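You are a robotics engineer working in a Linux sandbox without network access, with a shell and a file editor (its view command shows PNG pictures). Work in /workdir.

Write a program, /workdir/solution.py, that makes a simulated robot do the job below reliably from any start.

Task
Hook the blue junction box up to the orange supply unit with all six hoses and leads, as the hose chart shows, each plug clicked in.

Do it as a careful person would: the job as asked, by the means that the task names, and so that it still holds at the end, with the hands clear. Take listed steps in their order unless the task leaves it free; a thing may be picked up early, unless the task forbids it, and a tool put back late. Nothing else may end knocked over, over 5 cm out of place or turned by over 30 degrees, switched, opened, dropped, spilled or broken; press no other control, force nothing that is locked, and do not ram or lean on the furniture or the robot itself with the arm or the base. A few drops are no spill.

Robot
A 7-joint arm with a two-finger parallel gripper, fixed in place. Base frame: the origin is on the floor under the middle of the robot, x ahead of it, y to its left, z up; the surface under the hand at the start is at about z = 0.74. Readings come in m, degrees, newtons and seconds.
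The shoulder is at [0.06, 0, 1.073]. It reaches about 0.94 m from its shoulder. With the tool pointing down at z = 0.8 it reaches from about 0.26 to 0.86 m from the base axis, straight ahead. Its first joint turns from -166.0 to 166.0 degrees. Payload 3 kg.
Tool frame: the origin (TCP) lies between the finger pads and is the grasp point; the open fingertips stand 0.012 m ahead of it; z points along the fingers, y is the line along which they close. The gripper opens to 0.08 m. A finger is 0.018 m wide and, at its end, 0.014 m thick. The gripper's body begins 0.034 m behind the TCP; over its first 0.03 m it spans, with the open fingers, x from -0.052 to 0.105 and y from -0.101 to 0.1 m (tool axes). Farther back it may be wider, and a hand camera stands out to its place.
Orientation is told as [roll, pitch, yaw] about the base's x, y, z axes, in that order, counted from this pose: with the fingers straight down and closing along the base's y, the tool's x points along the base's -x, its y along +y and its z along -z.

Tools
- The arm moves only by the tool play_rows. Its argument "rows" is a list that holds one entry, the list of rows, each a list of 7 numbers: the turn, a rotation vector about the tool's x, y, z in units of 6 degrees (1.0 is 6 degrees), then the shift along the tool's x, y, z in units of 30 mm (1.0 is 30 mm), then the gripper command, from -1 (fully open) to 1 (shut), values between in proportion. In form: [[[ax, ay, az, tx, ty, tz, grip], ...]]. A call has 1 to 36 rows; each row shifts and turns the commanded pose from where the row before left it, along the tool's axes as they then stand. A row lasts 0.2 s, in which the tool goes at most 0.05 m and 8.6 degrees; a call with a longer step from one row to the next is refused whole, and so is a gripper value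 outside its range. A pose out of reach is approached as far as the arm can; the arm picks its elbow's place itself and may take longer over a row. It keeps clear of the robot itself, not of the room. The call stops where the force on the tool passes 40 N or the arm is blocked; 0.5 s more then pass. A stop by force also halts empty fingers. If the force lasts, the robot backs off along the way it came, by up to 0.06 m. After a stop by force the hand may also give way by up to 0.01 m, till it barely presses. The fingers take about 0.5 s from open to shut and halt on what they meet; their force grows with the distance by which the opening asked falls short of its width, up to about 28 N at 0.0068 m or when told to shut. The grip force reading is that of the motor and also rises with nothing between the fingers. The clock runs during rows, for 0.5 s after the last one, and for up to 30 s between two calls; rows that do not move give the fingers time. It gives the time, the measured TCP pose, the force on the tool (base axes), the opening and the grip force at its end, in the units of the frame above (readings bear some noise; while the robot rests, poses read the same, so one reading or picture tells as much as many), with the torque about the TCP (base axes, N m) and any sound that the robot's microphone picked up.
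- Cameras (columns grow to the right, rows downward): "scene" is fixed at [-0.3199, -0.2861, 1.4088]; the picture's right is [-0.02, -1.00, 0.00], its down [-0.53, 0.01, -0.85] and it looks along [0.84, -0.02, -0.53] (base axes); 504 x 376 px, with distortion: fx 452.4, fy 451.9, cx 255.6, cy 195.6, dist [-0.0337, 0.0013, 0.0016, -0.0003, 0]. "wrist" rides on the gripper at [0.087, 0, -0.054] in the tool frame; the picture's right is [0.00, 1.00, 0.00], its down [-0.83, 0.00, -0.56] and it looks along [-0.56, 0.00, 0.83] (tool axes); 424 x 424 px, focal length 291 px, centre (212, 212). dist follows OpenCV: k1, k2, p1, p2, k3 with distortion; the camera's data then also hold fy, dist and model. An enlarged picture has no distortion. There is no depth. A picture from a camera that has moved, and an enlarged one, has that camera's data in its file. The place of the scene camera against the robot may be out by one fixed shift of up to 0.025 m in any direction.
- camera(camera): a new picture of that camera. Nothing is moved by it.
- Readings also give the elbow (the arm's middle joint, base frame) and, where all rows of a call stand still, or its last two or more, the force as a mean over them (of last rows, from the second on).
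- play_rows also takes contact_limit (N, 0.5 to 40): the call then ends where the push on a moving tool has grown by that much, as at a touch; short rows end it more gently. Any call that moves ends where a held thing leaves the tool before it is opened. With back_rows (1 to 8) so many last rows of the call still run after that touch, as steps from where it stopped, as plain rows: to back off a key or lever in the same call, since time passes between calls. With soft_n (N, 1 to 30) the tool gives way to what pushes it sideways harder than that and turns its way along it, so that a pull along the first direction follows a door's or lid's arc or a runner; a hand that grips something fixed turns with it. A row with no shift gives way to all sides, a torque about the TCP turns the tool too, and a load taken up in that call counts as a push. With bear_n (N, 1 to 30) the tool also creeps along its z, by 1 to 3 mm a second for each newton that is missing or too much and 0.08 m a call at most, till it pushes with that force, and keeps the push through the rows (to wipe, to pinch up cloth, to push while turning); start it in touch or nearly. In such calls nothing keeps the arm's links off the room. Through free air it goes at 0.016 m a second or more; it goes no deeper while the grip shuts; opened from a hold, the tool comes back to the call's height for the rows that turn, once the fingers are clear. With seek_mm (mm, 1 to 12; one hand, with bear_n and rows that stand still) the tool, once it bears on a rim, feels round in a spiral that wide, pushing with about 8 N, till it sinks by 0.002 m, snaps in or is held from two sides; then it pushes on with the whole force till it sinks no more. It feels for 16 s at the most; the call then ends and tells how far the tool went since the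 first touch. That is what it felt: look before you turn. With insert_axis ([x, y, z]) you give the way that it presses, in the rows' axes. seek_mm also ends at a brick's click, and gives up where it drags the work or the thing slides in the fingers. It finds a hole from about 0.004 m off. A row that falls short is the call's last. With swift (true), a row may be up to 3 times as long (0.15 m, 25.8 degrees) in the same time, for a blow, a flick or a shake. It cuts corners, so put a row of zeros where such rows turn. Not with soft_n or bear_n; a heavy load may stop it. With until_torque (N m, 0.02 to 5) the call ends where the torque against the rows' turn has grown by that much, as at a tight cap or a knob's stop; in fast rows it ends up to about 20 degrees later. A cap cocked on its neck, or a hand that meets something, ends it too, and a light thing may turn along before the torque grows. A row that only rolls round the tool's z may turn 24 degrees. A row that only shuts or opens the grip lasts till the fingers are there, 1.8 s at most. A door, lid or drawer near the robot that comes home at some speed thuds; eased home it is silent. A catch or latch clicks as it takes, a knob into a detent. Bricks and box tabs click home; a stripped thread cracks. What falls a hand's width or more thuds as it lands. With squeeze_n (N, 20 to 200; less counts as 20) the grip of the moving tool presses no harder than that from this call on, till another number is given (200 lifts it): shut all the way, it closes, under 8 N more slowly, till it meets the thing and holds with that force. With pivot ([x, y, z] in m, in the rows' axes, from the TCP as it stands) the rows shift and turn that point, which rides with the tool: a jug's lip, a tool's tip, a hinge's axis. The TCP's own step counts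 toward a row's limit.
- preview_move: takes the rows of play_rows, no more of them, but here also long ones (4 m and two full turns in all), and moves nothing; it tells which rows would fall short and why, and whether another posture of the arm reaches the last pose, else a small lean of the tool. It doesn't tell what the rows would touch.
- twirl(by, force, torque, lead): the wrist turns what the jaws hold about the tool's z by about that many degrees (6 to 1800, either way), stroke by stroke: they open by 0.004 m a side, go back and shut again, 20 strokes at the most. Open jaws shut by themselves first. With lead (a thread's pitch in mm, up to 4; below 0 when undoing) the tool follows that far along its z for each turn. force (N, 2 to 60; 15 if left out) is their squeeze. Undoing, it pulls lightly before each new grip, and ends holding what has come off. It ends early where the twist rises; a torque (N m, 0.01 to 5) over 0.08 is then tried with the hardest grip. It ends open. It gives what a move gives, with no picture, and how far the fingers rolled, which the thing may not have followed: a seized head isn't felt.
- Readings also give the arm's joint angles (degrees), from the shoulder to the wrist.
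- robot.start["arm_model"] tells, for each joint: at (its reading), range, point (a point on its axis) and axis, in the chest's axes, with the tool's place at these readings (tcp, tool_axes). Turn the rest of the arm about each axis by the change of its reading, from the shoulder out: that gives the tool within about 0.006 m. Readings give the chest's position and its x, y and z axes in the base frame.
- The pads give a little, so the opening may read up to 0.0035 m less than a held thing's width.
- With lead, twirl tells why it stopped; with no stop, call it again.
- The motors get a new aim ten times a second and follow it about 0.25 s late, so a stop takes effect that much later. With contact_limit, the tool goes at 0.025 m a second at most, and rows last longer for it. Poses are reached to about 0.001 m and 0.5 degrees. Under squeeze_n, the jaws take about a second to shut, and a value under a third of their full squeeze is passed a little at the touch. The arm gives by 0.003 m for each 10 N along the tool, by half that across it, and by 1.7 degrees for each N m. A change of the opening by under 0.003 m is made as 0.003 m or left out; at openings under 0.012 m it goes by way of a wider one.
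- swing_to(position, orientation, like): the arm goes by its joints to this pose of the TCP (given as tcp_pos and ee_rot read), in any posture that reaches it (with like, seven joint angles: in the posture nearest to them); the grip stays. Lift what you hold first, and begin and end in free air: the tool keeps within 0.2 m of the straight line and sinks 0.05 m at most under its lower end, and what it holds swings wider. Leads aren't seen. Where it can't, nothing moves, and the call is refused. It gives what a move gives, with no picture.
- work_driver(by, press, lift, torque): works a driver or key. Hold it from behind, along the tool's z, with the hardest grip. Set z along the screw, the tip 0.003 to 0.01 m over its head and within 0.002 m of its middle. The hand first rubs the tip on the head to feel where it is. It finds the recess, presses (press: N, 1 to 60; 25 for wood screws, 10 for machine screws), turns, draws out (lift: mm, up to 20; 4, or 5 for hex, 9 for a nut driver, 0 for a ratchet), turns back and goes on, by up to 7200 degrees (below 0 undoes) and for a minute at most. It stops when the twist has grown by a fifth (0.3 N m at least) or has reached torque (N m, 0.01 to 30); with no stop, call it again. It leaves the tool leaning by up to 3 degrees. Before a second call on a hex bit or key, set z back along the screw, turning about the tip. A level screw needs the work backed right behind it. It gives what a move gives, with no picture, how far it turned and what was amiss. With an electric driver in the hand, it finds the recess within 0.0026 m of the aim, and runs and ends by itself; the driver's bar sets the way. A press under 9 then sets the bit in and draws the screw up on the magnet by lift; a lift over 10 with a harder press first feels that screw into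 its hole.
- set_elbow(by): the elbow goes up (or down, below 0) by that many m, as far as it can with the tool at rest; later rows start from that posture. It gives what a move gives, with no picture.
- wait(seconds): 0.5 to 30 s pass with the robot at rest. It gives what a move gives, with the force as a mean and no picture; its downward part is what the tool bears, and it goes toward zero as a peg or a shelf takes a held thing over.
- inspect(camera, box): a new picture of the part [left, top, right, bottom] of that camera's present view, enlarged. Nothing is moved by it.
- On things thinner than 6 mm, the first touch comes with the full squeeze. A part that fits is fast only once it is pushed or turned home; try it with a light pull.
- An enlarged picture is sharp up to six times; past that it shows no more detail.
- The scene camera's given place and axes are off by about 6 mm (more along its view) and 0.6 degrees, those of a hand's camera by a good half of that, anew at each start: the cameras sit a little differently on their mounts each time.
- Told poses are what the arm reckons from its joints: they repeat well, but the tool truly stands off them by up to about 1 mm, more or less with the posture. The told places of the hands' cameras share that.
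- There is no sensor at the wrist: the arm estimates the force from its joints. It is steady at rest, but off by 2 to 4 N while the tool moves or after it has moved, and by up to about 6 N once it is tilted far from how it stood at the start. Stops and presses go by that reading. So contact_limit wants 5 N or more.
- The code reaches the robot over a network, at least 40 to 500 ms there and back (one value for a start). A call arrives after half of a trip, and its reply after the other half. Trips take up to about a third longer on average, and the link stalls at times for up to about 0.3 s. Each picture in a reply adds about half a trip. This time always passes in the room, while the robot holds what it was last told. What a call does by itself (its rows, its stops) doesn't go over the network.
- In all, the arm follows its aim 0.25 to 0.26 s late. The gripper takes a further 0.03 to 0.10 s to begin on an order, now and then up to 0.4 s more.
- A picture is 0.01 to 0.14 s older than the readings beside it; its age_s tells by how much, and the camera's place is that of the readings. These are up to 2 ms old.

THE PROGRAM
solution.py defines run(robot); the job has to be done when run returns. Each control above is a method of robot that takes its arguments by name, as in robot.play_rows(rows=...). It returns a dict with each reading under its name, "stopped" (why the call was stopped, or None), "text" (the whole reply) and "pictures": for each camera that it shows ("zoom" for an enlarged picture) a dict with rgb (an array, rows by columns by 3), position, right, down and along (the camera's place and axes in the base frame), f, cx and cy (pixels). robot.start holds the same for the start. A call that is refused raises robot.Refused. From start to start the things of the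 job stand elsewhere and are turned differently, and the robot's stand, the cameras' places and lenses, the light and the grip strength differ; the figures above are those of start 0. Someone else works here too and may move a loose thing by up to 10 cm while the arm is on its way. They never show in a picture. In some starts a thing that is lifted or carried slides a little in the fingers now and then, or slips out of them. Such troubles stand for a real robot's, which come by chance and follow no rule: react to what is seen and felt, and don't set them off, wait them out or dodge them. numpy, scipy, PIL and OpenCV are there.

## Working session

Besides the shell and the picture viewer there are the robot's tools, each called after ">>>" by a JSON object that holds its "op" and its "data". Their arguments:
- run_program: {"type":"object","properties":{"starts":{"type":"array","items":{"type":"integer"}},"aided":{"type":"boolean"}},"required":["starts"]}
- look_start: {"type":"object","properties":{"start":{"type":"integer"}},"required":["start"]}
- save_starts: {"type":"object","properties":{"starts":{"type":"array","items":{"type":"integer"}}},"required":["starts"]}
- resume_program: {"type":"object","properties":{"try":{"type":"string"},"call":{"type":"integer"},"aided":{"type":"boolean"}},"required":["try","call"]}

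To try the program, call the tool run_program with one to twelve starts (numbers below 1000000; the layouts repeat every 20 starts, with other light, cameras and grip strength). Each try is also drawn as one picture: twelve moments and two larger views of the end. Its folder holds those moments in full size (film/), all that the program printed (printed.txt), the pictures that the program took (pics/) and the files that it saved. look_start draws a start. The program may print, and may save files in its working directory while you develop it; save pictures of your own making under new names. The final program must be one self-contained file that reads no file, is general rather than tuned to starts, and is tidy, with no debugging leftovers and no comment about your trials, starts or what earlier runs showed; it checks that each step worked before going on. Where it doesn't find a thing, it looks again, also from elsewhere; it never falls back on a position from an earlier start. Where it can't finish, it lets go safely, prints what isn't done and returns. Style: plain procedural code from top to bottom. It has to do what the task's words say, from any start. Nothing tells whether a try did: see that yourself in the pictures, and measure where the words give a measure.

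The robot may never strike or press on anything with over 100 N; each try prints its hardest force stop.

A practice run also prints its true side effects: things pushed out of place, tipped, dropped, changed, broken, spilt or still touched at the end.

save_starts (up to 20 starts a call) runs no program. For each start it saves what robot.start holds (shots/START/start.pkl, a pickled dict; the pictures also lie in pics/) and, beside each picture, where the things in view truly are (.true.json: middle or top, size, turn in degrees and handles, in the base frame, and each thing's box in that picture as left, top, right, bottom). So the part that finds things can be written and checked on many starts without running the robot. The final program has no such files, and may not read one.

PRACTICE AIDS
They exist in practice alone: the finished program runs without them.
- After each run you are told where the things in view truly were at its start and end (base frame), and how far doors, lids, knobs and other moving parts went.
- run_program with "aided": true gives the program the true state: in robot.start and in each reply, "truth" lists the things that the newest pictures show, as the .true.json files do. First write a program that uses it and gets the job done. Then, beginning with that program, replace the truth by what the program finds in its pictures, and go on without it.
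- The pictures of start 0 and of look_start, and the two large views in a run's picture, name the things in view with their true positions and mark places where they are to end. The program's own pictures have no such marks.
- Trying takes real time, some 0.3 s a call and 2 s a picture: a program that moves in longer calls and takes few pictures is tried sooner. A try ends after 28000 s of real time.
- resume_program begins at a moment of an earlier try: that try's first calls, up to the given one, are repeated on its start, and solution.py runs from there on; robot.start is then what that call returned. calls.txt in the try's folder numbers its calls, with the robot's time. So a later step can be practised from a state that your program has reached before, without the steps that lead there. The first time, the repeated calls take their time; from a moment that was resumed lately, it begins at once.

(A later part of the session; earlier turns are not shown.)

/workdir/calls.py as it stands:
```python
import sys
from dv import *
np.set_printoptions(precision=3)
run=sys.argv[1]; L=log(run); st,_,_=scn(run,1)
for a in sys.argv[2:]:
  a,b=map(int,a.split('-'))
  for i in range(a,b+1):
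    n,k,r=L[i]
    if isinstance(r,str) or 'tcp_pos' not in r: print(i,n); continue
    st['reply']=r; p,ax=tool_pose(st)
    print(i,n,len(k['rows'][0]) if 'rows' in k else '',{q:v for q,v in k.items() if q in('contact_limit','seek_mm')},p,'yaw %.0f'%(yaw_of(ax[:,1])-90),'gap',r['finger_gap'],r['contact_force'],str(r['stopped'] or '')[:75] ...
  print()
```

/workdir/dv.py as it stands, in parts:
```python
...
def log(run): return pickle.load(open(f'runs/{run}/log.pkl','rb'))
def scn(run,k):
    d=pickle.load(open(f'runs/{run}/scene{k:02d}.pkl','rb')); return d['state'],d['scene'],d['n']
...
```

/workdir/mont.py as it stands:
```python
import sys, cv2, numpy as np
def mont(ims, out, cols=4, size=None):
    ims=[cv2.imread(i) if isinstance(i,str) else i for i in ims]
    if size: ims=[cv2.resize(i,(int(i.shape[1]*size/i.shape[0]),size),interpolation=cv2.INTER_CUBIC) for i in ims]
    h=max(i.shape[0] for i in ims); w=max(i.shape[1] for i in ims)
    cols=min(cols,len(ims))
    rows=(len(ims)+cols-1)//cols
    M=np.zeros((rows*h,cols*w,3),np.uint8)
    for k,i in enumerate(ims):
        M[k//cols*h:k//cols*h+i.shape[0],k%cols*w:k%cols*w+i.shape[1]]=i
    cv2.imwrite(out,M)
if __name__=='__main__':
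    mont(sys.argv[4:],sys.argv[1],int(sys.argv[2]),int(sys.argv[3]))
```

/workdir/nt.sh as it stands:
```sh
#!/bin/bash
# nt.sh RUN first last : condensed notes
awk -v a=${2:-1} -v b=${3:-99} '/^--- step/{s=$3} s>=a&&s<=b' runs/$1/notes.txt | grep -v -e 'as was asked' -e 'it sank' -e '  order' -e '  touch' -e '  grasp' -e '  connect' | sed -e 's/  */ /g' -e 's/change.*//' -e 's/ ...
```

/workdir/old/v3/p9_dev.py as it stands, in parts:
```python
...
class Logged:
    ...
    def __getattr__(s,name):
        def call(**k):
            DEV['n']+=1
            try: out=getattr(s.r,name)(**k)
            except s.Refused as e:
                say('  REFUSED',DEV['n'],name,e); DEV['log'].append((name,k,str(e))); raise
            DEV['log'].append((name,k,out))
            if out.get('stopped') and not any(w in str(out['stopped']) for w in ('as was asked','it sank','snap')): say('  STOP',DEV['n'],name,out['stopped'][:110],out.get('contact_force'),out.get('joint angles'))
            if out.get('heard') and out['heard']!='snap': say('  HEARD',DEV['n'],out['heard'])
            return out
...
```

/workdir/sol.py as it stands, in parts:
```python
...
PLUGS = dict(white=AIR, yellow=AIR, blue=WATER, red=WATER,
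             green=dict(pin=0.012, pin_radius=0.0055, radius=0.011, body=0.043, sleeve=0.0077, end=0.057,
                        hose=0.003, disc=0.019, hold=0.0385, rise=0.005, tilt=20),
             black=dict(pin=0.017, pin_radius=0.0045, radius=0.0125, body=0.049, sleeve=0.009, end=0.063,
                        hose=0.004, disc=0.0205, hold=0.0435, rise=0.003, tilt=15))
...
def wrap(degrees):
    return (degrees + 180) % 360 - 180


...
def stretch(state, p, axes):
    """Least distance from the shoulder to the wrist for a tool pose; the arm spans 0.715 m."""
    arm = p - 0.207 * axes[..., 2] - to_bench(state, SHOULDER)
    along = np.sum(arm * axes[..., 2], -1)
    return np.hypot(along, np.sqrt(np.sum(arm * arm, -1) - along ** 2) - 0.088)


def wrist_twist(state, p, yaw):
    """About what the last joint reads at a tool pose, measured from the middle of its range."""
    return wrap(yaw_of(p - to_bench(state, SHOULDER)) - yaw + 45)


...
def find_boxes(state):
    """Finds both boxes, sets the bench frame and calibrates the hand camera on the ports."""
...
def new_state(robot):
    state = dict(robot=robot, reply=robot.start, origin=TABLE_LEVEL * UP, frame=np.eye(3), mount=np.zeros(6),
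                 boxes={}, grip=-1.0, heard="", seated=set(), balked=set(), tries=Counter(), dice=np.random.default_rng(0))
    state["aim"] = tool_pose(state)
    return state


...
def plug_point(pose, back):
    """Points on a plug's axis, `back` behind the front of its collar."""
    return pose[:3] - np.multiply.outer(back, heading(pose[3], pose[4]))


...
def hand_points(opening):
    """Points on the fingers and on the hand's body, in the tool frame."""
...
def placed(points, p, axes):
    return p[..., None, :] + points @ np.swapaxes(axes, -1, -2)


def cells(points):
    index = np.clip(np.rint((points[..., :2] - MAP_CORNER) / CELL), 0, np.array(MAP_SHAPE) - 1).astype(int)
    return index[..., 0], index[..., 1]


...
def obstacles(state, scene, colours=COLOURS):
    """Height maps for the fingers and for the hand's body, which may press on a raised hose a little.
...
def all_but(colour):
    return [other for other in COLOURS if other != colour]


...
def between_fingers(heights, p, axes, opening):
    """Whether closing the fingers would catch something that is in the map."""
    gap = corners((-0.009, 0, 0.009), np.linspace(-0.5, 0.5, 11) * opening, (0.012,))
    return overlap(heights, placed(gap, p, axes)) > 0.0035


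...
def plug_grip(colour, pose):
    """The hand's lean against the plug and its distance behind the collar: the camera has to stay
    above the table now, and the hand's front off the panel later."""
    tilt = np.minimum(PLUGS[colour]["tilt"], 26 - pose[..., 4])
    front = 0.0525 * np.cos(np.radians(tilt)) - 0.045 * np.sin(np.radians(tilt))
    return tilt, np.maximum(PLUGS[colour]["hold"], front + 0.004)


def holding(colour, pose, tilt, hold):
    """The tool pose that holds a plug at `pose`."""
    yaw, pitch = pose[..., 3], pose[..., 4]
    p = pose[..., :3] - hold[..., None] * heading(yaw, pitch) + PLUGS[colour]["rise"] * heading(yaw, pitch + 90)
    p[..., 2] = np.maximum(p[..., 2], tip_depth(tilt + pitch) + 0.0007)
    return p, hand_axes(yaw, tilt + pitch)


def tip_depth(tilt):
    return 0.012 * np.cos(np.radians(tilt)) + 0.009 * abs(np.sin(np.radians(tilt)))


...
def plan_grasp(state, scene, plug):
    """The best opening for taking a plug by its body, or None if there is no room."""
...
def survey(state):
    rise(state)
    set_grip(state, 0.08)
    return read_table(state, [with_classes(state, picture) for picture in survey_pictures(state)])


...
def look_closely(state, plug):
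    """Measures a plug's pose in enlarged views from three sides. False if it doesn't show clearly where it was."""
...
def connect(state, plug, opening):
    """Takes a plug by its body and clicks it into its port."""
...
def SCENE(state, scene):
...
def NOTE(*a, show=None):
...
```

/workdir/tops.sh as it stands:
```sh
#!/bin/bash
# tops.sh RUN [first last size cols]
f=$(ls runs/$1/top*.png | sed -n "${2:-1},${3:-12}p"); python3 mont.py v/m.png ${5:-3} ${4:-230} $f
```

View /workdir/v/m.png

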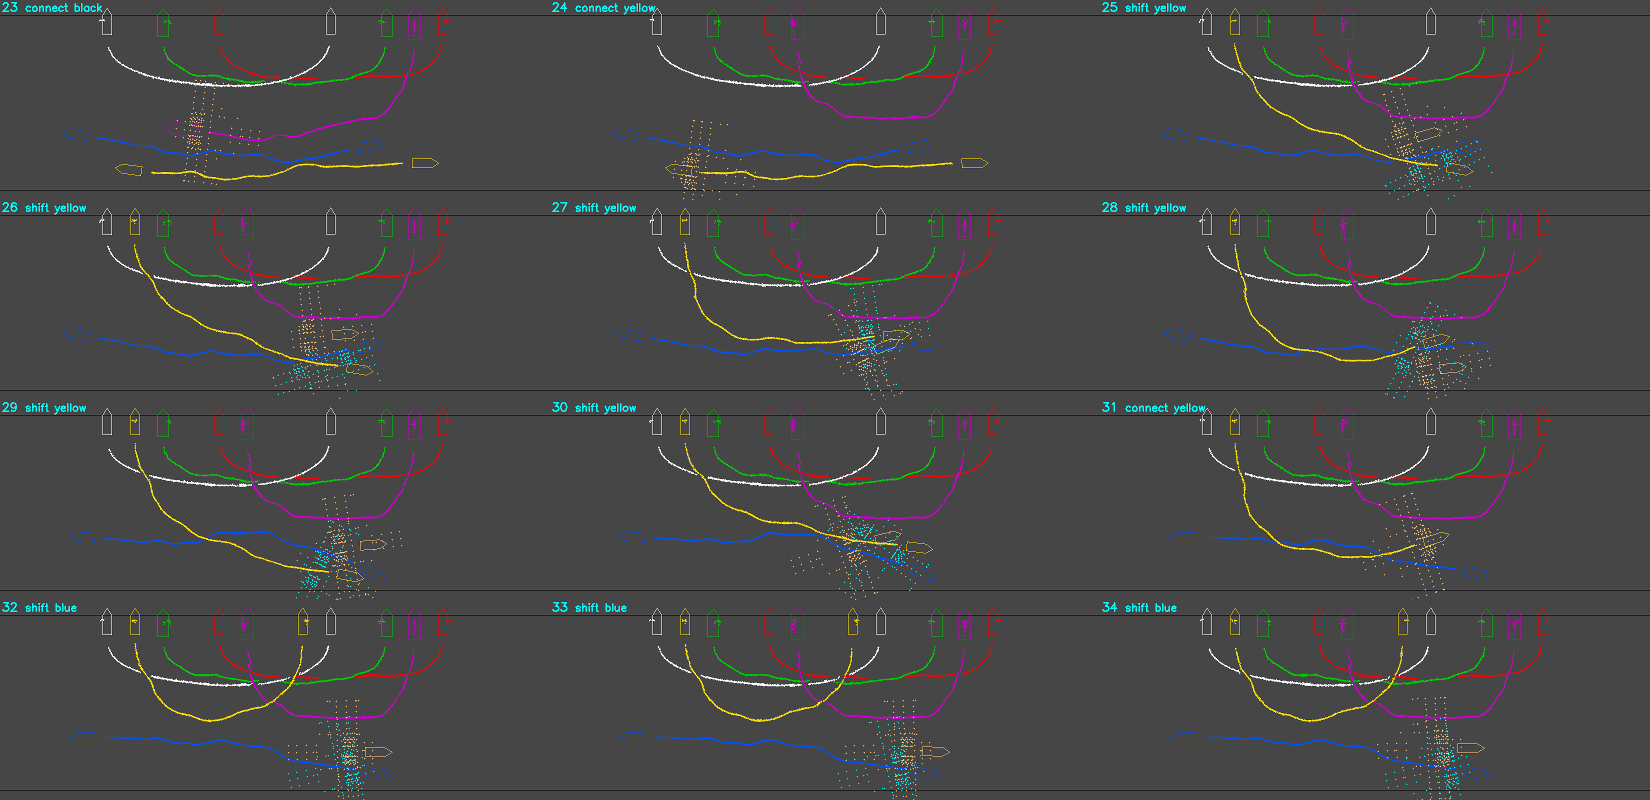

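```bash
cd /workdir && cat > why.py <<'E'
import sys
from dv import *
np.set_printoptions(precision=3)
def why(st,sc,plug):
    colour,pose=plug['colour'],plug['pose']
    maps=obstacles(st,dict(sc,plugs=[o for o in sc['plugs'] if o is not plug])); others=obstacles(st,sc,all_but(colour))[0][0]
    tilt,hold=plug_grip(colour,pose); p,ax=holding(colour,pose,tilt,hold); op=2*PLUGS[colour]['radius']+0.005
    parts=[placed(q,p,ax) for q in hand_points(op)]
    d=list(map(overlap,maps[0],parts))
    r=[]
    if d[0]>=.002: r.append('finger %.0f'%(d[0]*1000))
    if d[1]>=.002:
        k=(maps[0][1][cells(parts[1])]-parts[1][:,2]).argmax(); r.append('body %.0f at tool %s'%(d[1]*1000,hand_points(op)[1][k]))
    if between_fingers(others,p,ax,op): r.append('between')
    tw=wrist_twist(st,p,0)-wrap(pose[3])
    if abs(tw)>=152: r.append('twist %.0f'%tw)
    if stretch(st,p,ax)>=.7: r.append('stretch')
    if hold>=PLUGS[colour]['body']+.001: r.append('hold')
    return r
if __name__=='__main__':
  import glob,re
  for run in sorted(glob.glob('runs/'+sys.argv[1]+'*')):
    run=run[5:]; txt=open(f'runs/{run}/notes.txt').read().split('--- step ')[1:]
    for t in txt:
        k=int(t.split()[0]); m=re.search(r'\n  (shift|pull|rake) (\w+) \[([^\]]*)\]',t); h=re.findall(r'\n  hose (\w+)',t)
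        if not m or m[2]!=h[-1]: continue
        st,sc,n=scn(run,k); pose=np.array(m[3].split(),float)
        if pose[0]>-0.105: continue
        plug=min(sc['plugs'],key=lambda p:np.linalg.norm(p['pose'][:2]-pose[:2]))
        print(run[-3:],k,m[1],m[2][:3],plug['pose'][[0,1,3,4]].round(2),why(st,sc,plug) or ('balk' if plug['end'] in st['balked'] else 'closer' if 'target' in t else 'way'))
E
python3 why.py 015 | sed 's/  */ /g' | cut -c1-120 | awk '{printf "%s%s",$0,(NR%2?" || ":"\n")}'; python3 calls.py 015_start102 880-886 | cut -c1-200
```

```text
100 6 shift gre [ -0.15 -0.3 263.02 0. ] ['finger 5'] || 100 8 shift gre [ -0.17 -0.27 268.24 0. ] ['finger 12', 'between']
100 10 shift gre [ -0.12 -0.23 300.21 0. ] ['finger 5', 'between'] || 100 11 shift gre [ -0.12 -0.3 273.36 0. ] ['finger 7']
100 14 shift red [ -0.19 -0.26 252.28 0. ] ['finger 7'] || 100 18 shift bla [ -0.26 -0.32 263.13 0. ] ['finger 36', 'between']
100 20 pull bla [-0.22 0.21 87.98 0. ] ['finger 5'] || 100 21 shift bla [-0.27 0.14 78.18 0. ] ['finger 7', 'between']
100 24 shift yel [ -0.3 -0.18 262.25 0. ] ['finger 6', 'twist 153'] || 100 25 shift yel [ -0.28 -0.2 265.4 0. ] ['finger 6']
101 11 pull gre [ -0.17 -0.21 267.94 0. ] ['finger 29', 'between'] || 101 13 shift gre [ -0.19 -0.14 268.72 0. ] ['finger 7', 'between']
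101 15 shift gre [-0.13 0.41 82.33 0. ] balk || 101 16 shift whi [ -0.17 -0.31 248.16 0. ] ['finger 17']
101 18 shift whi [ -0.18 -0.15 276.1 0. ] ['finger 16', 'between'] || 101 19 shift whi [ -0.13 -0.1 290.4 2.8 ] ['finger 28', 'between']
101 20 shift whi [ -0.18 -0.15 283.68 0. ] ['finger 16', 'between'] || 101 21 shift whi [ -0.22 -0.14 261.48 0. ] ['finger 14', 'between', 'twist 157']
101 22 shift whi [ -0.21 -0.09 266.61 4.49] ['finger 6', 'between', 'twist 159'] || 101 25 shift gre [ -0.24 -0.26 268.05 0. ] ['finger 6']
101 27 pull bla [-0.22 0.3 77.46 0. ] ['finger 12', 'between'] || 101 29 shift bla [-0.29 0.2 95.35 0. ] ['finger 5']
101 32 shift yel [ -0.31 -0.25 267.84 0. ] ['finger 8'] || 102 12 shift gre [-0.17 0.2 93.95 0. ] ['finger 7']
102 13 shift gre [ -0.29 0.19 127.83 0. ] ['finger 7', 'between'] || 102 14 shift gre [-0.16 0.23 86.56 0. ] ['finger 7']
102 16 shift whi [ -0.17 -0.23 262.12 0. ] ['finger 10'] || 102 17 pull whi [-0.14 0.22 88.05 0. ] ['finger 31']
102 18 shift whi [-0.13 0.15 77.33 0. ] ['finger 40', 'between'] || 102 20 shift whi [ -0.25 -0.15 268.89 0. ] ['finger 11', 'between', 'twist 157']
102 25 shift yel [ -0.31 -0.18 260.64 0. ] ['twist 163'] || 102 26 shift yel [ -0.31 -0.18 260.5 0. ] ['twist 163']
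102 27 shift yel [ -0.24 -0.16 273.78 0. ] ['finger 8'] || 102 28 shift yel [ -0.25 -0.14 286.77 0. ] ['finger 6', 'between']
102 29 shift yel [ -0.32 -0.16 259.67 0. ] ['twist 168'] || 102 30 shift yel [ -0.27 -0.2 262.01 0. ] ['twist 157']
102 32 shift blu [ -0.32 -0.22 258.4 0. ] ['twist 160'] || 102 33 shift blu [ -0.32 -0.22 258.32 0. ] ['twist 160']
102 34 shift blu [ -0.32 -0.22 258.33 0. ] ['twist 160'] || 103 7 shift whi [ -0.23 -0.16 267.56 0. ] ['finger 7', 'between']
103 8 shift whi [ -0.23 -0.16 267.63 0. ] ['finger 7', 'between'] || 103 9 shift whi [ -0.23 -0.16 267.64 0. ] ['finger 7', 'between']
103 11 pull gre [-0.15 0.21 86.72 0. ] ['finger 33', 'between'] || 103 13 shift gre [-0.26 0.14 83.75 0. ] ['finger 5', 'between']
103 15 shift gre [-0.23 0.12 92.48 0. ] ['finger 6'] || 103 17 shift gre [ -0.31 0.18 103.8 0. ] ['finger 7', 'between']
103 19 pull red [-0.17 0.19 92.29 0. ] ['finger 15'] || 103 20 shift red [-0.16 0.11 73.39 1.64] ['finger 27', 'between']
103 22 shift red [-0.22 0.11 83.44 0. ] ['finger 7'] || 103 23 shift red [-0.21 0.06 73.78 0. ] ['finger 3']
103 24 shift red [-0.25 0.02 63.78 0. ] ['finger 8', 'between'] || 103 31 shift blu [-0.22 0.28 79.94 0. ] balk
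103 33 shift blu [-0.26 0.28 89.48 0. ] balk || 104 9 shift gre [ -0.13 -0.3 278.35 0. ] ['finger 7', 'between']
104 13 shift red [ -0.14 -0.45 273.06 0. ] balk || 104 14 shift red [ -0.24 0.17 106.97 0. ] ['finger 7']
104 18 pull whi [ -0.24 -0.15 261.4 0. ] ['finger 10', 'between'] || 104 23 shift yel [ -0.3 -0.18 260.64 0. ] ['finger 17']
104 25 shift blu [-0.16 0.43 89.67 0. ] closer || 105 9 pull red [-0.22 0.16 89.12 0. ] ['finger 10']
105 10 shift red [-0.22 0.04 89.18 -4.61] ['finger 3'] || 105 11 shift red [-0.27 0.06 97.82 -3.01] ['finger 8', 'between']
105 14 shift whi [-0.27 0.2 93.32 -8.2 ] ['finger 10', 'between'] || 105 15 shift red [-0.26 0.11 84.75 -4.57] ['finger 9', 'between']
105 16 shift red [-0.31 0.06 88.19 0. ] ['finger 6', 'between'] || 105 19 shift whi [ -0.25 -0.17 257.94 -0.7 ] ['finger 17', 'between']
105 20 shift whi [ -0.16 -0.14 281.73 0. ] ['finger 28', 'between'] || 106 10 shift whi [ -0.15 -0.31 274. 0. ] ['finger 16']
106 11 shift whi [-0.16 0.27 94.84 0. ] closer || 106 13 shift whi [ -0.15 -0.16 277.42 0. ] ['finger 26']
106 15 shift bla [ -0.25 -0.32 260.75 0. ] ['finger 16', 'between'] || 106 17 shift bla [-0.23 0.21 90.45 0. ] ['finger 5']
106 20 shift yel [-0.31 0.29 88.75 0. ] balk || 107 7 shift whi [ -0.18 -0.18 268.95 0. ] ['finger 7']
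107 9 pull red [ -0.13 -0.08 269.75 0. ] ['finger 36', 'between', 'twist 157'] || 107 11 shift gre [ -0.23 0.23 117.25 0. ] ['finger 8', 'between']
107 15 shift red [ -0.27 0.16 108.39 0. ] ['finger 6', 'between'] || 107 16 shift red [-0.18 0.18 82.05 0. ] ['finger 9', 'between']
107 17 shift red [-0.26 0.15 98.13 -8.24] ['finger 7', 'between'] || 107 19 shift bla [ -0.22 -0.35 268.83 0. ] ['finger 16']
107 21 pull bla [-0.22 0.21 83.03 0. ] ['finger 5', 'between'] || 107 22 shift bla [-0.22 0.13 63.56 0. ] ['finger 7', 'between']
107 24 shift bla [-0.19 0.14 59.24 0. ] balk || 107 27 shift yel [ -0.3 -0.18 260.92 0. ] ['twist 160']
107 28 shift yel [ -0.33 -0.19 251.59 0. ] ['twist 169'] || 107 29 shift yel [ -0.28 -0.21 254.1 -1.63] ['finger 6', 'between', 'twist 162']
107 30 shift yel [ -0.31 -0.19 258.26 0. ] ['twist 161'] || 107 31 pull yel [ -0.25 -0.21 261.75 0. ] ['finger 6', 'twist 153']
107 32 shift yel [ -0.18 -0.11 287.71 0. ] ['finger 12'] || 108 15 shift bla [-0.21 0.21 84.58 0. ] ['finger 5']
109 5 shift gre [ -0.15 0.18 101.64 0. ] ['finger 7'] || 109 6 shift gre [ -0.25 0.17 111.1 0. ] ['finger 5', 'between']
109 8 pull gre [ -0.12 -0.28 282.4 0. ] ['finger 9', 'between'] || 109 9 shift gre [ -0.13 -0.18 307.65 -4.94] ['finger 8', 'between']
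109 11 shift whi [-0.14 0.29 84.69 0. ] ['body 13 at tool [ 0. -0.101 -0.034]'] || 109 12 shift whi [ -0.14 -0.28 270.21 0. ] ['body 27 at tool [ 0.02 0.101 -0.034]']
109 15 shift red [ -0.22 -0.33 238.84 0. ] ['twist 153'] || 109 19 shift bla [-0.23 0.2 87.84 0. ] ['finger 5']
110 9 shift red [-0.17 0.16 84.78 0. ] ['finger 8'] || 110 10 shift red [-0.2 0.09 81.53 0. ] ['finger 10', 'between']
110 11 shift red [-0.13 0.02 40.79 0. ] ['finger 22'] || 110 12 shift red [-0.18 -0.03 21.97 -2.53] ['finger 6', 'between']
110 17 shift bla [ -0.27 -0.41 269.86 0. ] balk || 110 19 shift bla [-0.22 0.21 83.01 0. ] ['finger 5', 'between']
111 5 shift gre [-0.18 0.16 85.25 0. ] ['finger 15', 'between'] || 111 8 shift gre [ -0.11 -0.26 288.27 0. ] ['finger 16']
111 11 shift gre [ -0.16 -0.28 278.41 0. ] ['finger 11'] || 111 12 shift gre [ -0.11 -0.29 279.96 0. ] ['finger 11']
111 16 shift whi [-0.18 0.22 87.95 0. ] ['finger 24', 'between'] || 111 18 pull whi [ -0.19 -0.15 277.09 0. ] ['finger 9', 'between']
111 19 shift whi [ -0.19 -0.07 287.64 -3.47] ['finger 7', 'between'] || 111 22 shift bla [-0.2 0.21 80.69 0. ] ['finger 5']
111 24 shift bla [-0.19 0.19 74.31 0. ] ['finger 5', 'between'] || 111 26 shift bla [-0.2 0.19 74.16 0. ] ['finger 5']
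111 29 shift yel [-0.3 0.32 89. 0. ] balk || 111 31 shift yel [-0.26 0.32 63.73 0. ] balk
111 34 shift blu [-0.14 0.4 87.96 0. ] closer || 880 play_rows 7 {} [-0.1   -0.271  0.249] yaw 0 gap 0.0798 [1.1, 0.6, -0.7]  
881 camera
882 play_rows 9 {} [-0.1   -0.     0.249] yaw 0 gap 0.0798 [0.6, 0.6, -0.4]  
883 camera
884 play_rows 8 {} [-0.106  0.249  0.249] yaw -30 gap 0.0798 [0.7, 1.3, -0.5]  
885 camera
886 play_rows 13 {} [-0.31  -0.15   0.219] yaw -78 gap 0.0798 [0.2, 1.2, -0.1]  
```

```bash
cd /workdir && c() { python3 calls.py "$@" | sed -e 's/play_rows //' -e 's/  */ /g' -e "s/{'contact_limit': /L/" -e 's/{} //' -e 's/stopped in //' -e 's/the force on the tool //' | cut -c1-125; }; c 015_start102 886-890; c 015_start101 859-863 884-893; c 015_start104 87-90 326-328;  c 015_start103 506-509 834-838; c 015_start107 159-163; ./tops.sh 015_start101 30 33 250 2
```

```text
886 13 [-0.31 -0.15 0.219] yaw -78 gap 0.0798 [0.2, 1.2, -0.1] 
887 2 [-0.31 -0.15 0.219] yaw -78 gap 0.0282 [-0.1, 1.0, -0.1] 
888 4 [-0.309 -0.151 0.112] yaw -78 gap 0.0282 [0.6, 0.9, -1.7] 
889 6 L7} [-0.31 -0.148 0.22 ] yaw -78 gap 0.0282 [-0.5, 1.7, -2.8] 
890 2 [-0.31 -0.148 0.22 ] yaw -78 gap 0.0798 [0.0, 1.7, -2.4] 

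859 2 [-0.332 0.335 0.036] yaw 88 gap 0.03 [-2.4, 0.6, 2.5] 
860 6 L8} [-0.332 0.336 0.016] yaw 88 gap 0.03 [-1.6, 1.7, 2.3] 
861 2 [-0.333 0.336 0.016] yaw 88 gap 0.0216 [-3.7, 2.3, -1.9] row 1: passed its limit at 40 N (the readi 
862 2 [-0.334 0.336 0.016] yaw 88 gap 0.0356 [-2.0, 1.4, -0.4] 
863 11 L7} [-0.337 0.323 0.219] yaw 88 gap 0.0356 [-1.3, 1.6, -1.1] 

884 2 [-0.308 -0.118 0.016] yaw -26 gap 0.0051 [-1.8, 1.6, 2.6] 
885 10 L10} [-0.269 -0.118 0.09 ] yaw -79 gap 0.0051 [-3.3, -0.7, 0.4] 
886 3 [-0.269 -0.119 0.039] yaw -79 gap 0.0051 [-0.8, 0.8, 1.5] 
887 6 L8} [-0.268 -0.119 0.017] yaw -79 gap 0.0051 [-2.1, 0.6, 1.8] 
888 2 [-0.268 -0.119 0.017] yaw -79 gap 0.0192 [-2.2, 0.9, 1.7] 
889 11 L7} [-0.271 -0.107 0.084] yaw -79 gap 0.0191 [-0.8, 0.0, 0.5] thud, thud, thud
890 5 L12} [-0.302 -0.104 0.044] yaw -79 gap 0.0191 [-1.7, 0.3, 1.2] 
891 2 [-0.302 -0.104 0.044] yaw -79 gap 0.0799 [-1.6, 0.1, 1.3] 
892 10 L7} [-0.304 -0.092 0.091] yaw -79 gap 0.0799 [-1.5, 0.4, 0.3] 
893 5 L12} [-0.333 -0.083 0.05 ] yaw -79 gap 0.0799 [-1.6, -1.3, 2.0] 

87 3 [-0.227 0.075 0.037] yaw -50 gap 0.0047 [0.4, 0.4, 0.8] 
88 6 L8} [-0.227 0.074 0.016] yaw -50 gap 0.005 [0.2, 0.8, 1.1] 
89 2 [-0.227 0.074 0.015] yaw -50 gap 0.0187 [0.7, 0.6, 0.7] row 1: passed its limit at 40 N (the readi 
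90 11 L7} [-0.233 0.081 0.219] yaw -50 gap 0.0187 [1.0, -0.5, -0.2] 

326 6 L8} [-0.146 -0.412 0.016] yaw -86 gap 0.0295 [-0.3, -0.4, 5.0] 
327 2 [-0.146 -0.412 0.016] yaw -86 gap 0.0212 [1.2, -0.4, 1.1] row 1: passed its limit at 40 N (the readi 
328 2 [-0.146 -0.412 0.016] yaw -86 gap 0.0353 [1.3, -0.4, 1.0] 

506 4 [-0.186 -0.106 0.073] yaw 71 gap 0.0143 [0.7, -1.5, 0.6] 
507 2 [-0.183 -0.106 0.035] yaw 71 gap 0.0143 [0.0, -2.5, 0.7] 
508 6 L8} [-0.183 -0.106 0.014] yaw 71 gap 0.0143 [1.1, -1.5, 0.7] row 6: passed its limit at 40 N (the readi 
509 2 [-0.183 -0.106 0.014] yaw 71 gap 0.0053 [1.0, -1.9, 0.3] 

834 4 [-0.257 0.233 0.075] yaw 83 gap 0.0304 [1.2, -1.7, -0.3] 
835 2 [-0.253 0.233 0.037] yaw 83 gap 0.0304 [-0.1, -0.5, -0.6] 
836 6 L8} [-0.253 0.233 0.015] yaw 83 gap 0.0304 [0.6, -1.3, 0.5] row 6: passed its limit at 40 N (the readi 
837 2 [-0.253 0.233 0.015] yaw 83 gap 0.0157 [0.8, -1.2, 0.4] 
838 14 [-0.203 0.217 0.106] yaw 61 gap 0.0 [-1.8, -1.4, -0.2] row 6: the held thing left the tool; the commanded pose is now 

159 inspect
160 26 [-0.12 0.302 0.237] yaw -17 gap 0.08 [1.6, -0.3, 2.1] 
161 swing_to [-0.07 0.269 0.174] yaw 31 gap 0.08 [0.6, 1.1, 0.5] passed its limit at 40 N (the readings are from after 
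162 13 [-0.138 0.323 0.22 ] yaw 84 gap 0.08 [1.0, 2.8, 1.4] 
163 2 [-0.138 0.323 0.22 ] yaw 84 gap 0.0294 [1.0, 2.8, 1.4] 
```

View /workdir/v/m.png

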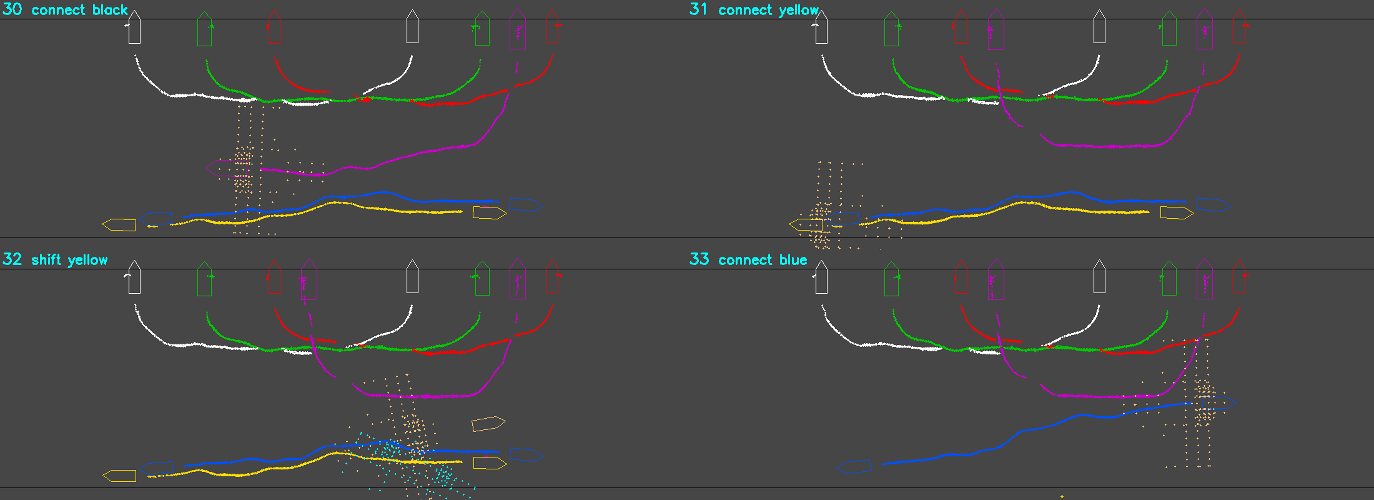

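```bash
cd /workdir && cat > edge.py <<'E'
import sys,glob,re
from dv import *
for run in sorted(glob.glob('runs/'+sys.argv[1]+'*')):
    run=run[5:]; txt=open(f'runs/{run}/notes.txt').read().split('--- step ')[1:]; last={}; out=[]; act=''
    for t in txt:
        k=int(t.split()[0]); st,sc,n=scn(run,k)
        now={p['end']:plug_point(p['pose'],0.025)[0] for p in sc['plugs']}
        for e,x in now.items():
            if e in last and x<-0.31 and x<last[e]-0.008: out.append('%s:%s%s %.0f>%.0f'%(act,e[1][:3],e[0][0],-last[e]*1000,-x*1000))
        last=now; m=re.search(r'\n  (shift|pull|rake|connect) (\w+)',t); act='%d%s-%s'%(k,m[1][0],m[2][:3]) if m else ''
    print(run[-3:],' | '.join(out))
E
python3 edge.py 015; python3 - <<'E'
from dv import *
for run,ks in (('015_start102',(886,888)),('015_start101',(888,889)),('015_start107',(160,161))):
    L=log(run)
    for k in ks: r=L[k][2]; print(run,k,r['joint angles'],r['elbow'],[x for x in r if x not in L[1][2]]); print('   ',r['text'][:260].replace('\n',' | '))
print([(j['range']) for j in L[0][2]['arm_model']['joints']] if 'joints' in L[0][2]['arm_model'] else L[0][2]['arm_model'])
import glob
for run in sorted(glob.glob('runs/015*')):
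    L=log(run[5:]); print(run[-3:],[(i,n) for i,(n,k,r) in enumerate(L) if n=='swing_to'].__len__(), [i for i,(n,k,r) in enumerate(L) if isinstance(r,dict) and 'short' in r.get('text','')][:12])
E
```

```text
100 
101 27p-bla:blus 247>319 | 27p-bla:yels 289>330
102 28s-yel:yelj 255>320
103 23s-red:yelj 305>323 | 24s-red:yelj 323>331
104 
105 15s-red:reds 260>313
106 
107 27s-yel:yelj 299>320
108 
109 
110 19s-bla:yels 310>343
111 31s-yel:yelj 300>310 | 32c-yel:yelj 310>324
015_start102 886 [-139.5, 33.5, 158.9, 166.8, -25.3, 49.8, 118.5] [-0.0049, -0.0939, 1.3789] []
    time_s: 1943.7 | tcp_pos: [0.3547, 0.1006, 0.9583] | ee_rot: [-0.3, -7.8, -78.3] | contact_force: [0.2, 1.2, -0.1] | mean force: [-0.11, 0.58, -0.1] | ft_torque: [-0.33, 0.1, 0.11] | finger_gap: 0.0798 | grasp_force: 0.0 | joint angles: [-139.5, 33.5, 158.9, 166.8, -25.3, 49.
015_start102 888 [-146.8, 9.5, 163.2, 169.7, -26.3, 22.9, 119.2] [0.0951, -0.006, 1.398] ['out of reach, approached as far as the arm can']
    time_s: 1947.0 | tcp_pos: [0.356, 0.0998, 0.8516] | ee_rot: [-0.8, -7.3, -77.8] | contact_force: [0.6, 0.9, -1.7] | ft_torque: [-0.23, 0.17, 0.1] | finger_gap: 0.0282 | grasp_force: 0.0 | joint angles: [-146.8, 9.5, 163.2, 169.7, -26.3, 22.9, 119.2] | elbow: [0.0951, -0.006, 
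015_start101 888 [48.6, 39.7, -14.6, 128.2, 149.6, -27.2, -35.6] [0.25, 0.1839, 1.265] ['stops so far']
    time_s: 1935.9 | tcp_pos: [0.3965, 0.0802, 0.7569] | ee_rot: [0.4, -25.1, -79.3] | contact_force: [-2.2, 0.9, 1.7] | mean force: [-2.18, 0.88, 1.74] | ft_torque: [-0.03, -0.05, 0.23] | finger_gap: 0.0192 | grasp_force: 0.2 | joint angles: [48.6, 39.7, -14.6, 128.2, 149.6, -27
015_start101 889 [59.9, 31.7, -28.3, 129.5, 163.7, -32.7, -52.3] [0.208, 0.1769, 1.304] ['out of reach, approached as far as the arm can', 'heard', 'stops so far']
    time_s: 1939.6 | tcp_pos: [0.3937, 0.0922, 0.8231] | ee_rot: [0.6, -25.0, -79.2] | contact_force: [-0.8, 0.0, 0.5] | ft_torque: [0.1, 0.16, -0.1] | finger_gap: 0.0191 | grasp_force: 0.1 | joint angles: [59.9, 31.7, -28.3, 129.5, 163.7, -32.7, -52.3] | elbow: [0.208, 0.1769, 1
015_start107 160 [41.0, 67.7, -3.5, 24.7, 23.6, 97.2, 57.3] [0.308, 0.209, 1.1169] ['out of reach, approached as far as the arm can']
    time_s: 327.8 | tcp_pos: [0.5958, 0.5503, 0.9774] | ee_rot: [3.4, 22.2, -16.2] | contact_force: [1.6, -0.3, 2.1] | ft_torque: [0.13, -0.04, -0.01] | finger_gap: 0.08 | grasp_force: 0.1 | joint angles: [41.0, 67.7, -3.5, 24.7, 23.6, 97.2, 57.3] | elbow: [0.308, 0.209, 1.1169] | 
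015_start107 161 [23.2, 57.1, 26.4, 59.3, -6.9, 66.1, 9.7] [0.326, 0.1541, 1.1829] ['stops so far']
    time_s: 329.9 | tcp_pos: [0.6451, 0.5174, 0.9144] | ee_rot: [15.6, 1.3, 31.4] | contact_force: [0.6, 1.1, 0.5] | ft_torque: [-0.09, -0.06, 0.02] | finger_gap: 0.08 | grasp_force: 0.0 | joint angles: [23.2, 57.1, 26.4, 59.3, -6.9, 66.1, 9.7] | elbow: [0.326, 0.1541, 1.1829] | ch
{'at': [3.95, -37.09, 1.79, 143.0, 1.15, 74.19, 5.14], 'range': [[-164.0, 164.0], [-99.0, 99.0], [-164.0, 164.0], [6.0, 174.0], [-164.0, 164.0], [-33.0, 179.0], [-209.0, 119.0]], 'point': [[0.06, 0.0, 0.0], [0.06, 0.0, 0.0], [-0.1301, -0.0131, 0.2521], [-0.0647, -0.006, 0.3018], [0.3255, 0.0302, 0.2758], [0.3255, 0.0302, 0.2758], [0.413, 0.038, 0.1687]], 'axis': [[0.0, 0.0, 1.0], [-0.0688, 0.9976, 0.0], [-0.6017, -0.0415, 0.7977], [-0.0936, 0.9954, -0.0188], [0.9579, 0.0849, -0.2742], [-0.0881, 0.9961, 0.0005], [-0.0018, 0.0003, -1.0]], 'slides': [False, False, False, False, False, False, False], 'tcp': [0.4128, 0.038, 0.0687], 'tool_axes': [[-1.0, 0.0015, 0.0018], [0.0015, 1.0, 0.0003], [-0.0018, 0.0003, -1.0]]}
100 1 [97]
101 2 [877, 889, 892, 895, 898, 900]
102 3 [692, 696, 699, 711, 871, 888]
103 2 [226, 550]
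104 0 []
105 0 []
106 0 []
107 3 [150, 160, 292]
108 0 []
109 1 [77]
110 5 [186, 296, 589, 657, 692]
111 1 [951]
```

```bash
cd /workdir && python3 mont.py v/m.png 2 250 runs/015_start110/top19.png runs/015_start110/top20.png runs/015_start101/top27.png runs/015_start101/top28.png runs/015_start103/top23.png runs/015_start103/top24.png runs/015_start110/top09.png runs/015_start110/top10.png runs/015_start110/top11.png runs/015_start110/top12.png; ./nt.sh 015_start110 19 19 | grep -e shift -e pinch; ./nt.sh 015_start101 27 27 | grep -e pull -e pinch;  ./nt.sh 015_start110 9 12 | grep -e shift -e pinch
```

```text
 shift black [-0.221 0.215 0.013 83.011 0. ] step=8 p=[-0.232 0.136 0.017] yaw=124.9 skew=48 tilt=25 flip=0 opening=0.05287 to [-0.204 0.136 0.017] [-0.182 0.212 0.013 74.764 -0. ]
 pinch 0.0073
 pull black [-0.223 0.305 0.013 77.459 0. ] step=19 p=[-0.263 0.121 0.015] yaw=342.6 skew=58 tilt=25 flip=180 opening=0.07032 to [-0.233 0.061 0.023] None
 pinch 0.0073
 shift red [-0.172 0.159 0.009 84.78 0. ] step=14 p=[-0.185 0.02 0.017] yaw=35.96 skew=-58 tilt=25 flip=0 opening=0.06655 to [-0.199 -0.04 0.017] [-0.2 0.1 0.009 90.647 0. ]
 pinch 0.0055
 shift red [-0.196 0.093 0.009 81.53 0. ] step=8 p=[-0.209 0.014 0.017] yaw=142.4 skew=65 tilt=8 flip=0 opening=0.07173 to [-0.193 -0.031 0.015] [-0.17 0.045 0.009 74.064 -0. ]
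 pinch 0.005
 shift red [-0.135 0.019 0.009 40.794 0. ] step=9 p=[-0.204 -0.038 0.017] yaw=184.5 skew=-35 tilt=16 flip=180 opening=0.03702 to [-0.254 -0.068 0.016] [-0.173 -0.03 0.009 26.263 -0. ]
 pinch 0.005
 shift red [-0.175 -0.03 0.009 21.972 -2.529] step=7 p=[-0.24 -0.057 0.02 ] yaw=168.6 skew=-35 tilt=8 flip=180 opening=0.03702 to [-0.242 0.018 0.015] [-0.179 0.049 0.009 25.655 0. ]
 pinch 0.005
```

View /workdir/v/m.png

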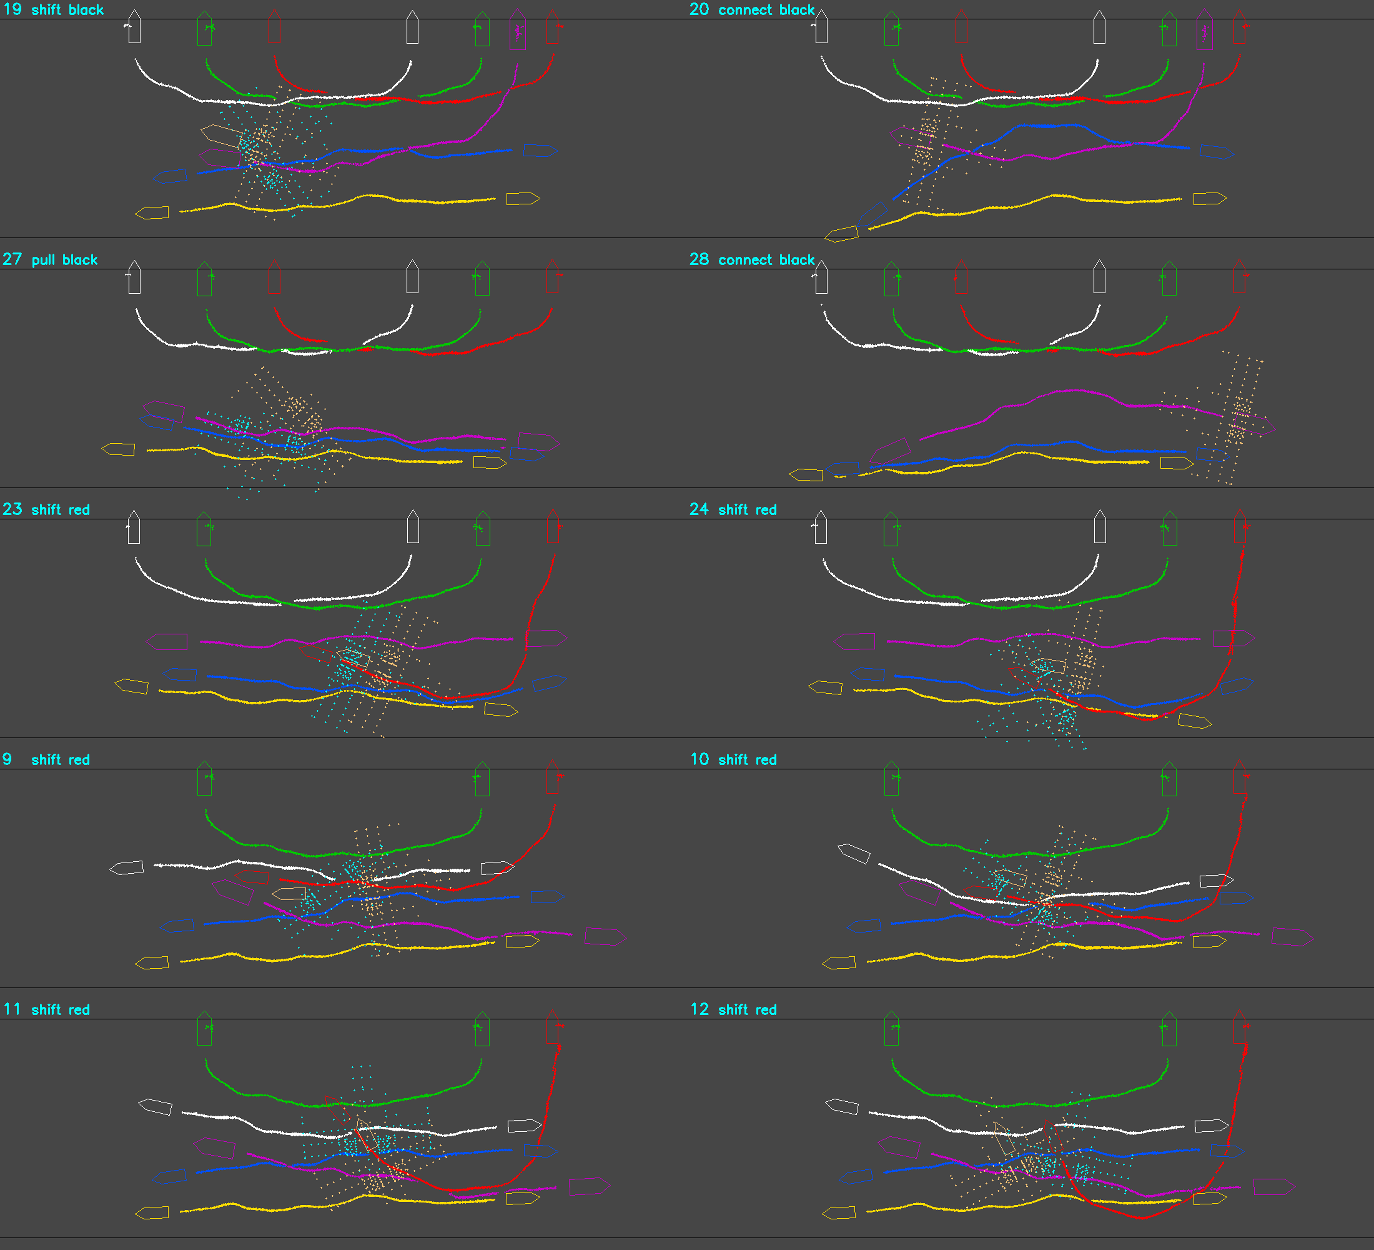

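```bash
cd /workdir && cat > x1.py <<'E'

_holding = holding
LIFT = dict(v=0.0068)
def holding(colour, pose, tilt, hold):
    p, axes = _holding(colour, pose, tilt, hold)
    p[..., 2] = np.maximum(p[..., 2], tip_depth(tilt + pose[..., 4]) + LIFT['v'])
    return p, axes
for c in ('white','yellow','blue','red'): PLUGS[c] = dict(PLUGS[c], tilt=25, hold=0.032)
def _run(robot):
    state = new_state(robot); find_boxes(state)
    for colour, name in [('white','junction'),('white','supply'),('black','junction'),('black','supply'),('yellow','supply'),('yellow','junction'),('blue','supply'),('blue','junction')]:
        scene = survey(state); SCENE(state, scene)
        for plug in scene['plugs']:
            if plug['end'] == (name, colour) and look_closely(state, plug):
                o = plan_grasp(state, scene, plug)
                if o:
                    ok = connect(state, plug, o); print(colour, name, ok)
                    NOTE('RESULT', ok)
                else: print(colour, name, 'no room')
E
cat sol.py x1.py > solution.py
```

```text
(no output)
```

>>> {"op": "run_program", "data": {"starts": [106,108]}}

```text
start 106: the program ran to its end; ended at 532 s after 283 calls; force stops 0; side effects: none; picture: runs/016_start106/film.png
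truly, at the start (base frame, m): white air hose middle [0.563, 0.2, 0.744]; white plug middle [0.563, 0.491, 0.748], turned 0.0 degrees; white plug middle [0.563, -0.091, 0.748], turned 0.0 degrees; yellow gas hose middle [0.411, 0.175, 0.744]; yellow plug middle [0.408, 0.466, 0.748], turned 1.0 degrees; yellow plug middle [0.414, -0.116, 0.748], turned 1.0 degrees; green control lead middle [0.677, 0.127, 0.744]; green plug middle [0.69, 0.419, 0.75], turned -3.0 degrees; green plug middle [0.664, -0.165, 0.75], turned -3.0 degrees; blue water hose middle [0.467, 0.209, 0.744]; blue plug middle [0.466, 0.501, 0.748], turned 0.0 degrees; blue plug middle [0.469, -0.082, 0.748], turned 0.0 degrees; red water hose middle [0.617, 0.156, 0.744]; red plug middle [0.615, 0.448, 0.748], turned 0.0 degrees; red plug middle [0.617, -0.135, 0.748], turned 0.0 degrees; black welding lead middle [0.515, 0.2, 0.745]
truly, at the end (base frame, m): white air hose middle [0.604, 0.314, 0.774]; white plug middle [0.696, 0.535, 0.795], turned -89.0 degrees; white plug middle [0.696, 0.09, 0.795], turned 90.0 degrees; yellow gas hose middle [0.565, 0.311, 0.767]; yellow plug middle [0.696, 0.479, 0.794], turned -87.0 degrees; yellow plug middle [0.696, 0.145, 0.794], turned 92.0 degrees; green control lead middle [0.677, 0.127, 0.744]; green plug middle [0.69, 0.419, 0.75], turned -3.0 degrees; green plug middle [0.664, -0.165, 0.75], turned -3.0 degrees; blue water hose middle [0.566, 0.201, 0.771]; blue plug middle [0.696, 0.367, 0.795], turned -90.0 degrees; blue plug middle [0.696, 0.033, 0.795], turned 90.0 degrees; red water hose middle [0.617, 0.156, 0.744]; red plug middle [0.615, 0.448, 0.748], turned 0.0 degrees; red plug middle [0.617, -0.135, 0.748], turned 0.0 degrees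; black welding lead middle [0.558, 0.086, 0.765]
white junction True
white supply True
black junction True
black supply True
yellow supply True
yellow junction True
blue supply True
blue junction True
real 368 steps 8 {}

start 108: the program ran to its end; ended at 531 s after 264 calls; force stops 0; side effects: none; picture: runs/016_start108/film.png
truly, at the start (base frame, m): white air hose middle [0.571, 0.153, 0.744]; white plug middle [0.566, 0.444, 0.748], turned 1.0 degrees; white plug middle [0.577, -0.138, 0.748], turned 1.0 degrees; yellow gas hose middle [0.409, 0.211, 0.744]; yellow plug middle [0.409, 0.502, 0.748], turned 0.0 degrees; yellow plug middle [0.409, -0.08, 0.748], turned 0.0 degrees; green control lead middle [0.665, 0.059, 0.744]; green plug middle [0.691, 0.35, 0.75], turned -5.0 degrees; green plug middle [0.638, -0.232, 0.75], turned -5.0 degrees; blue water hose middle [0.468, 0.15, 0.744]; blue plug middle [0.469, 0.442, 0.748], turned 0.0 degrees; blue plug middle [0.469, -0.141, 0.748], turned 0.0 degrees; red water hose middle [0.619, 0.189, 0.744]; red plug middle [0.616, 0.481, 0.748], turned 1.0 degrees; red plug middle [0.622, -0.102, 0.748], turned 1.0 degrees; black welding lead middle [0.515, 0.15, 0.745]
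truly, at the end (base frame, m): white air hose middle [0.603, 0.264, 0.776]; white plug middle [0.696, 0.485, 0.795], turned -88.0 degrees; white plug middle [0.696, 0.04, 0.795], turned 90.0 degrees; yellow gas hose middle [0.409, 0.2, 0.744]; yellow plug middle [0.41, 0.49, 0.748], turned -1.0 degrees; yellow plug middle [0.408, -0.091, 0.748], turned -2.0 degrees; green control lead middle [0.665, 0.059, 0.744]; green plug middle [0.691, 0.35, 0.75], turned -5.0 degrees; green plug middle [0.638, -0.232, 0.75], turned -5.0 degrees; blue water hose middle [0.456, 0.148, 0.744]; blue plug middle [0.465, 0.435, 0.748], turned -14.0 degrees; blue plug middle [0.469, -0.141, 0.748], turned 0.0 degrees; red water hose middle [0.619, 0.189, 0.744]; red plug middle [0.616, 0.481, 0.748], turned 1.0 degrees; red plug middle [0.622, -0.102, 0.748], turned 1.0 degrees; black welding lead middle [0.557, 0.038, 0.77]
white junction True
white supply True
black junction True
black supply True
yellow supply False
yellow junction False
blue supply False
blue junction False
real 346 steps 8 {}
```

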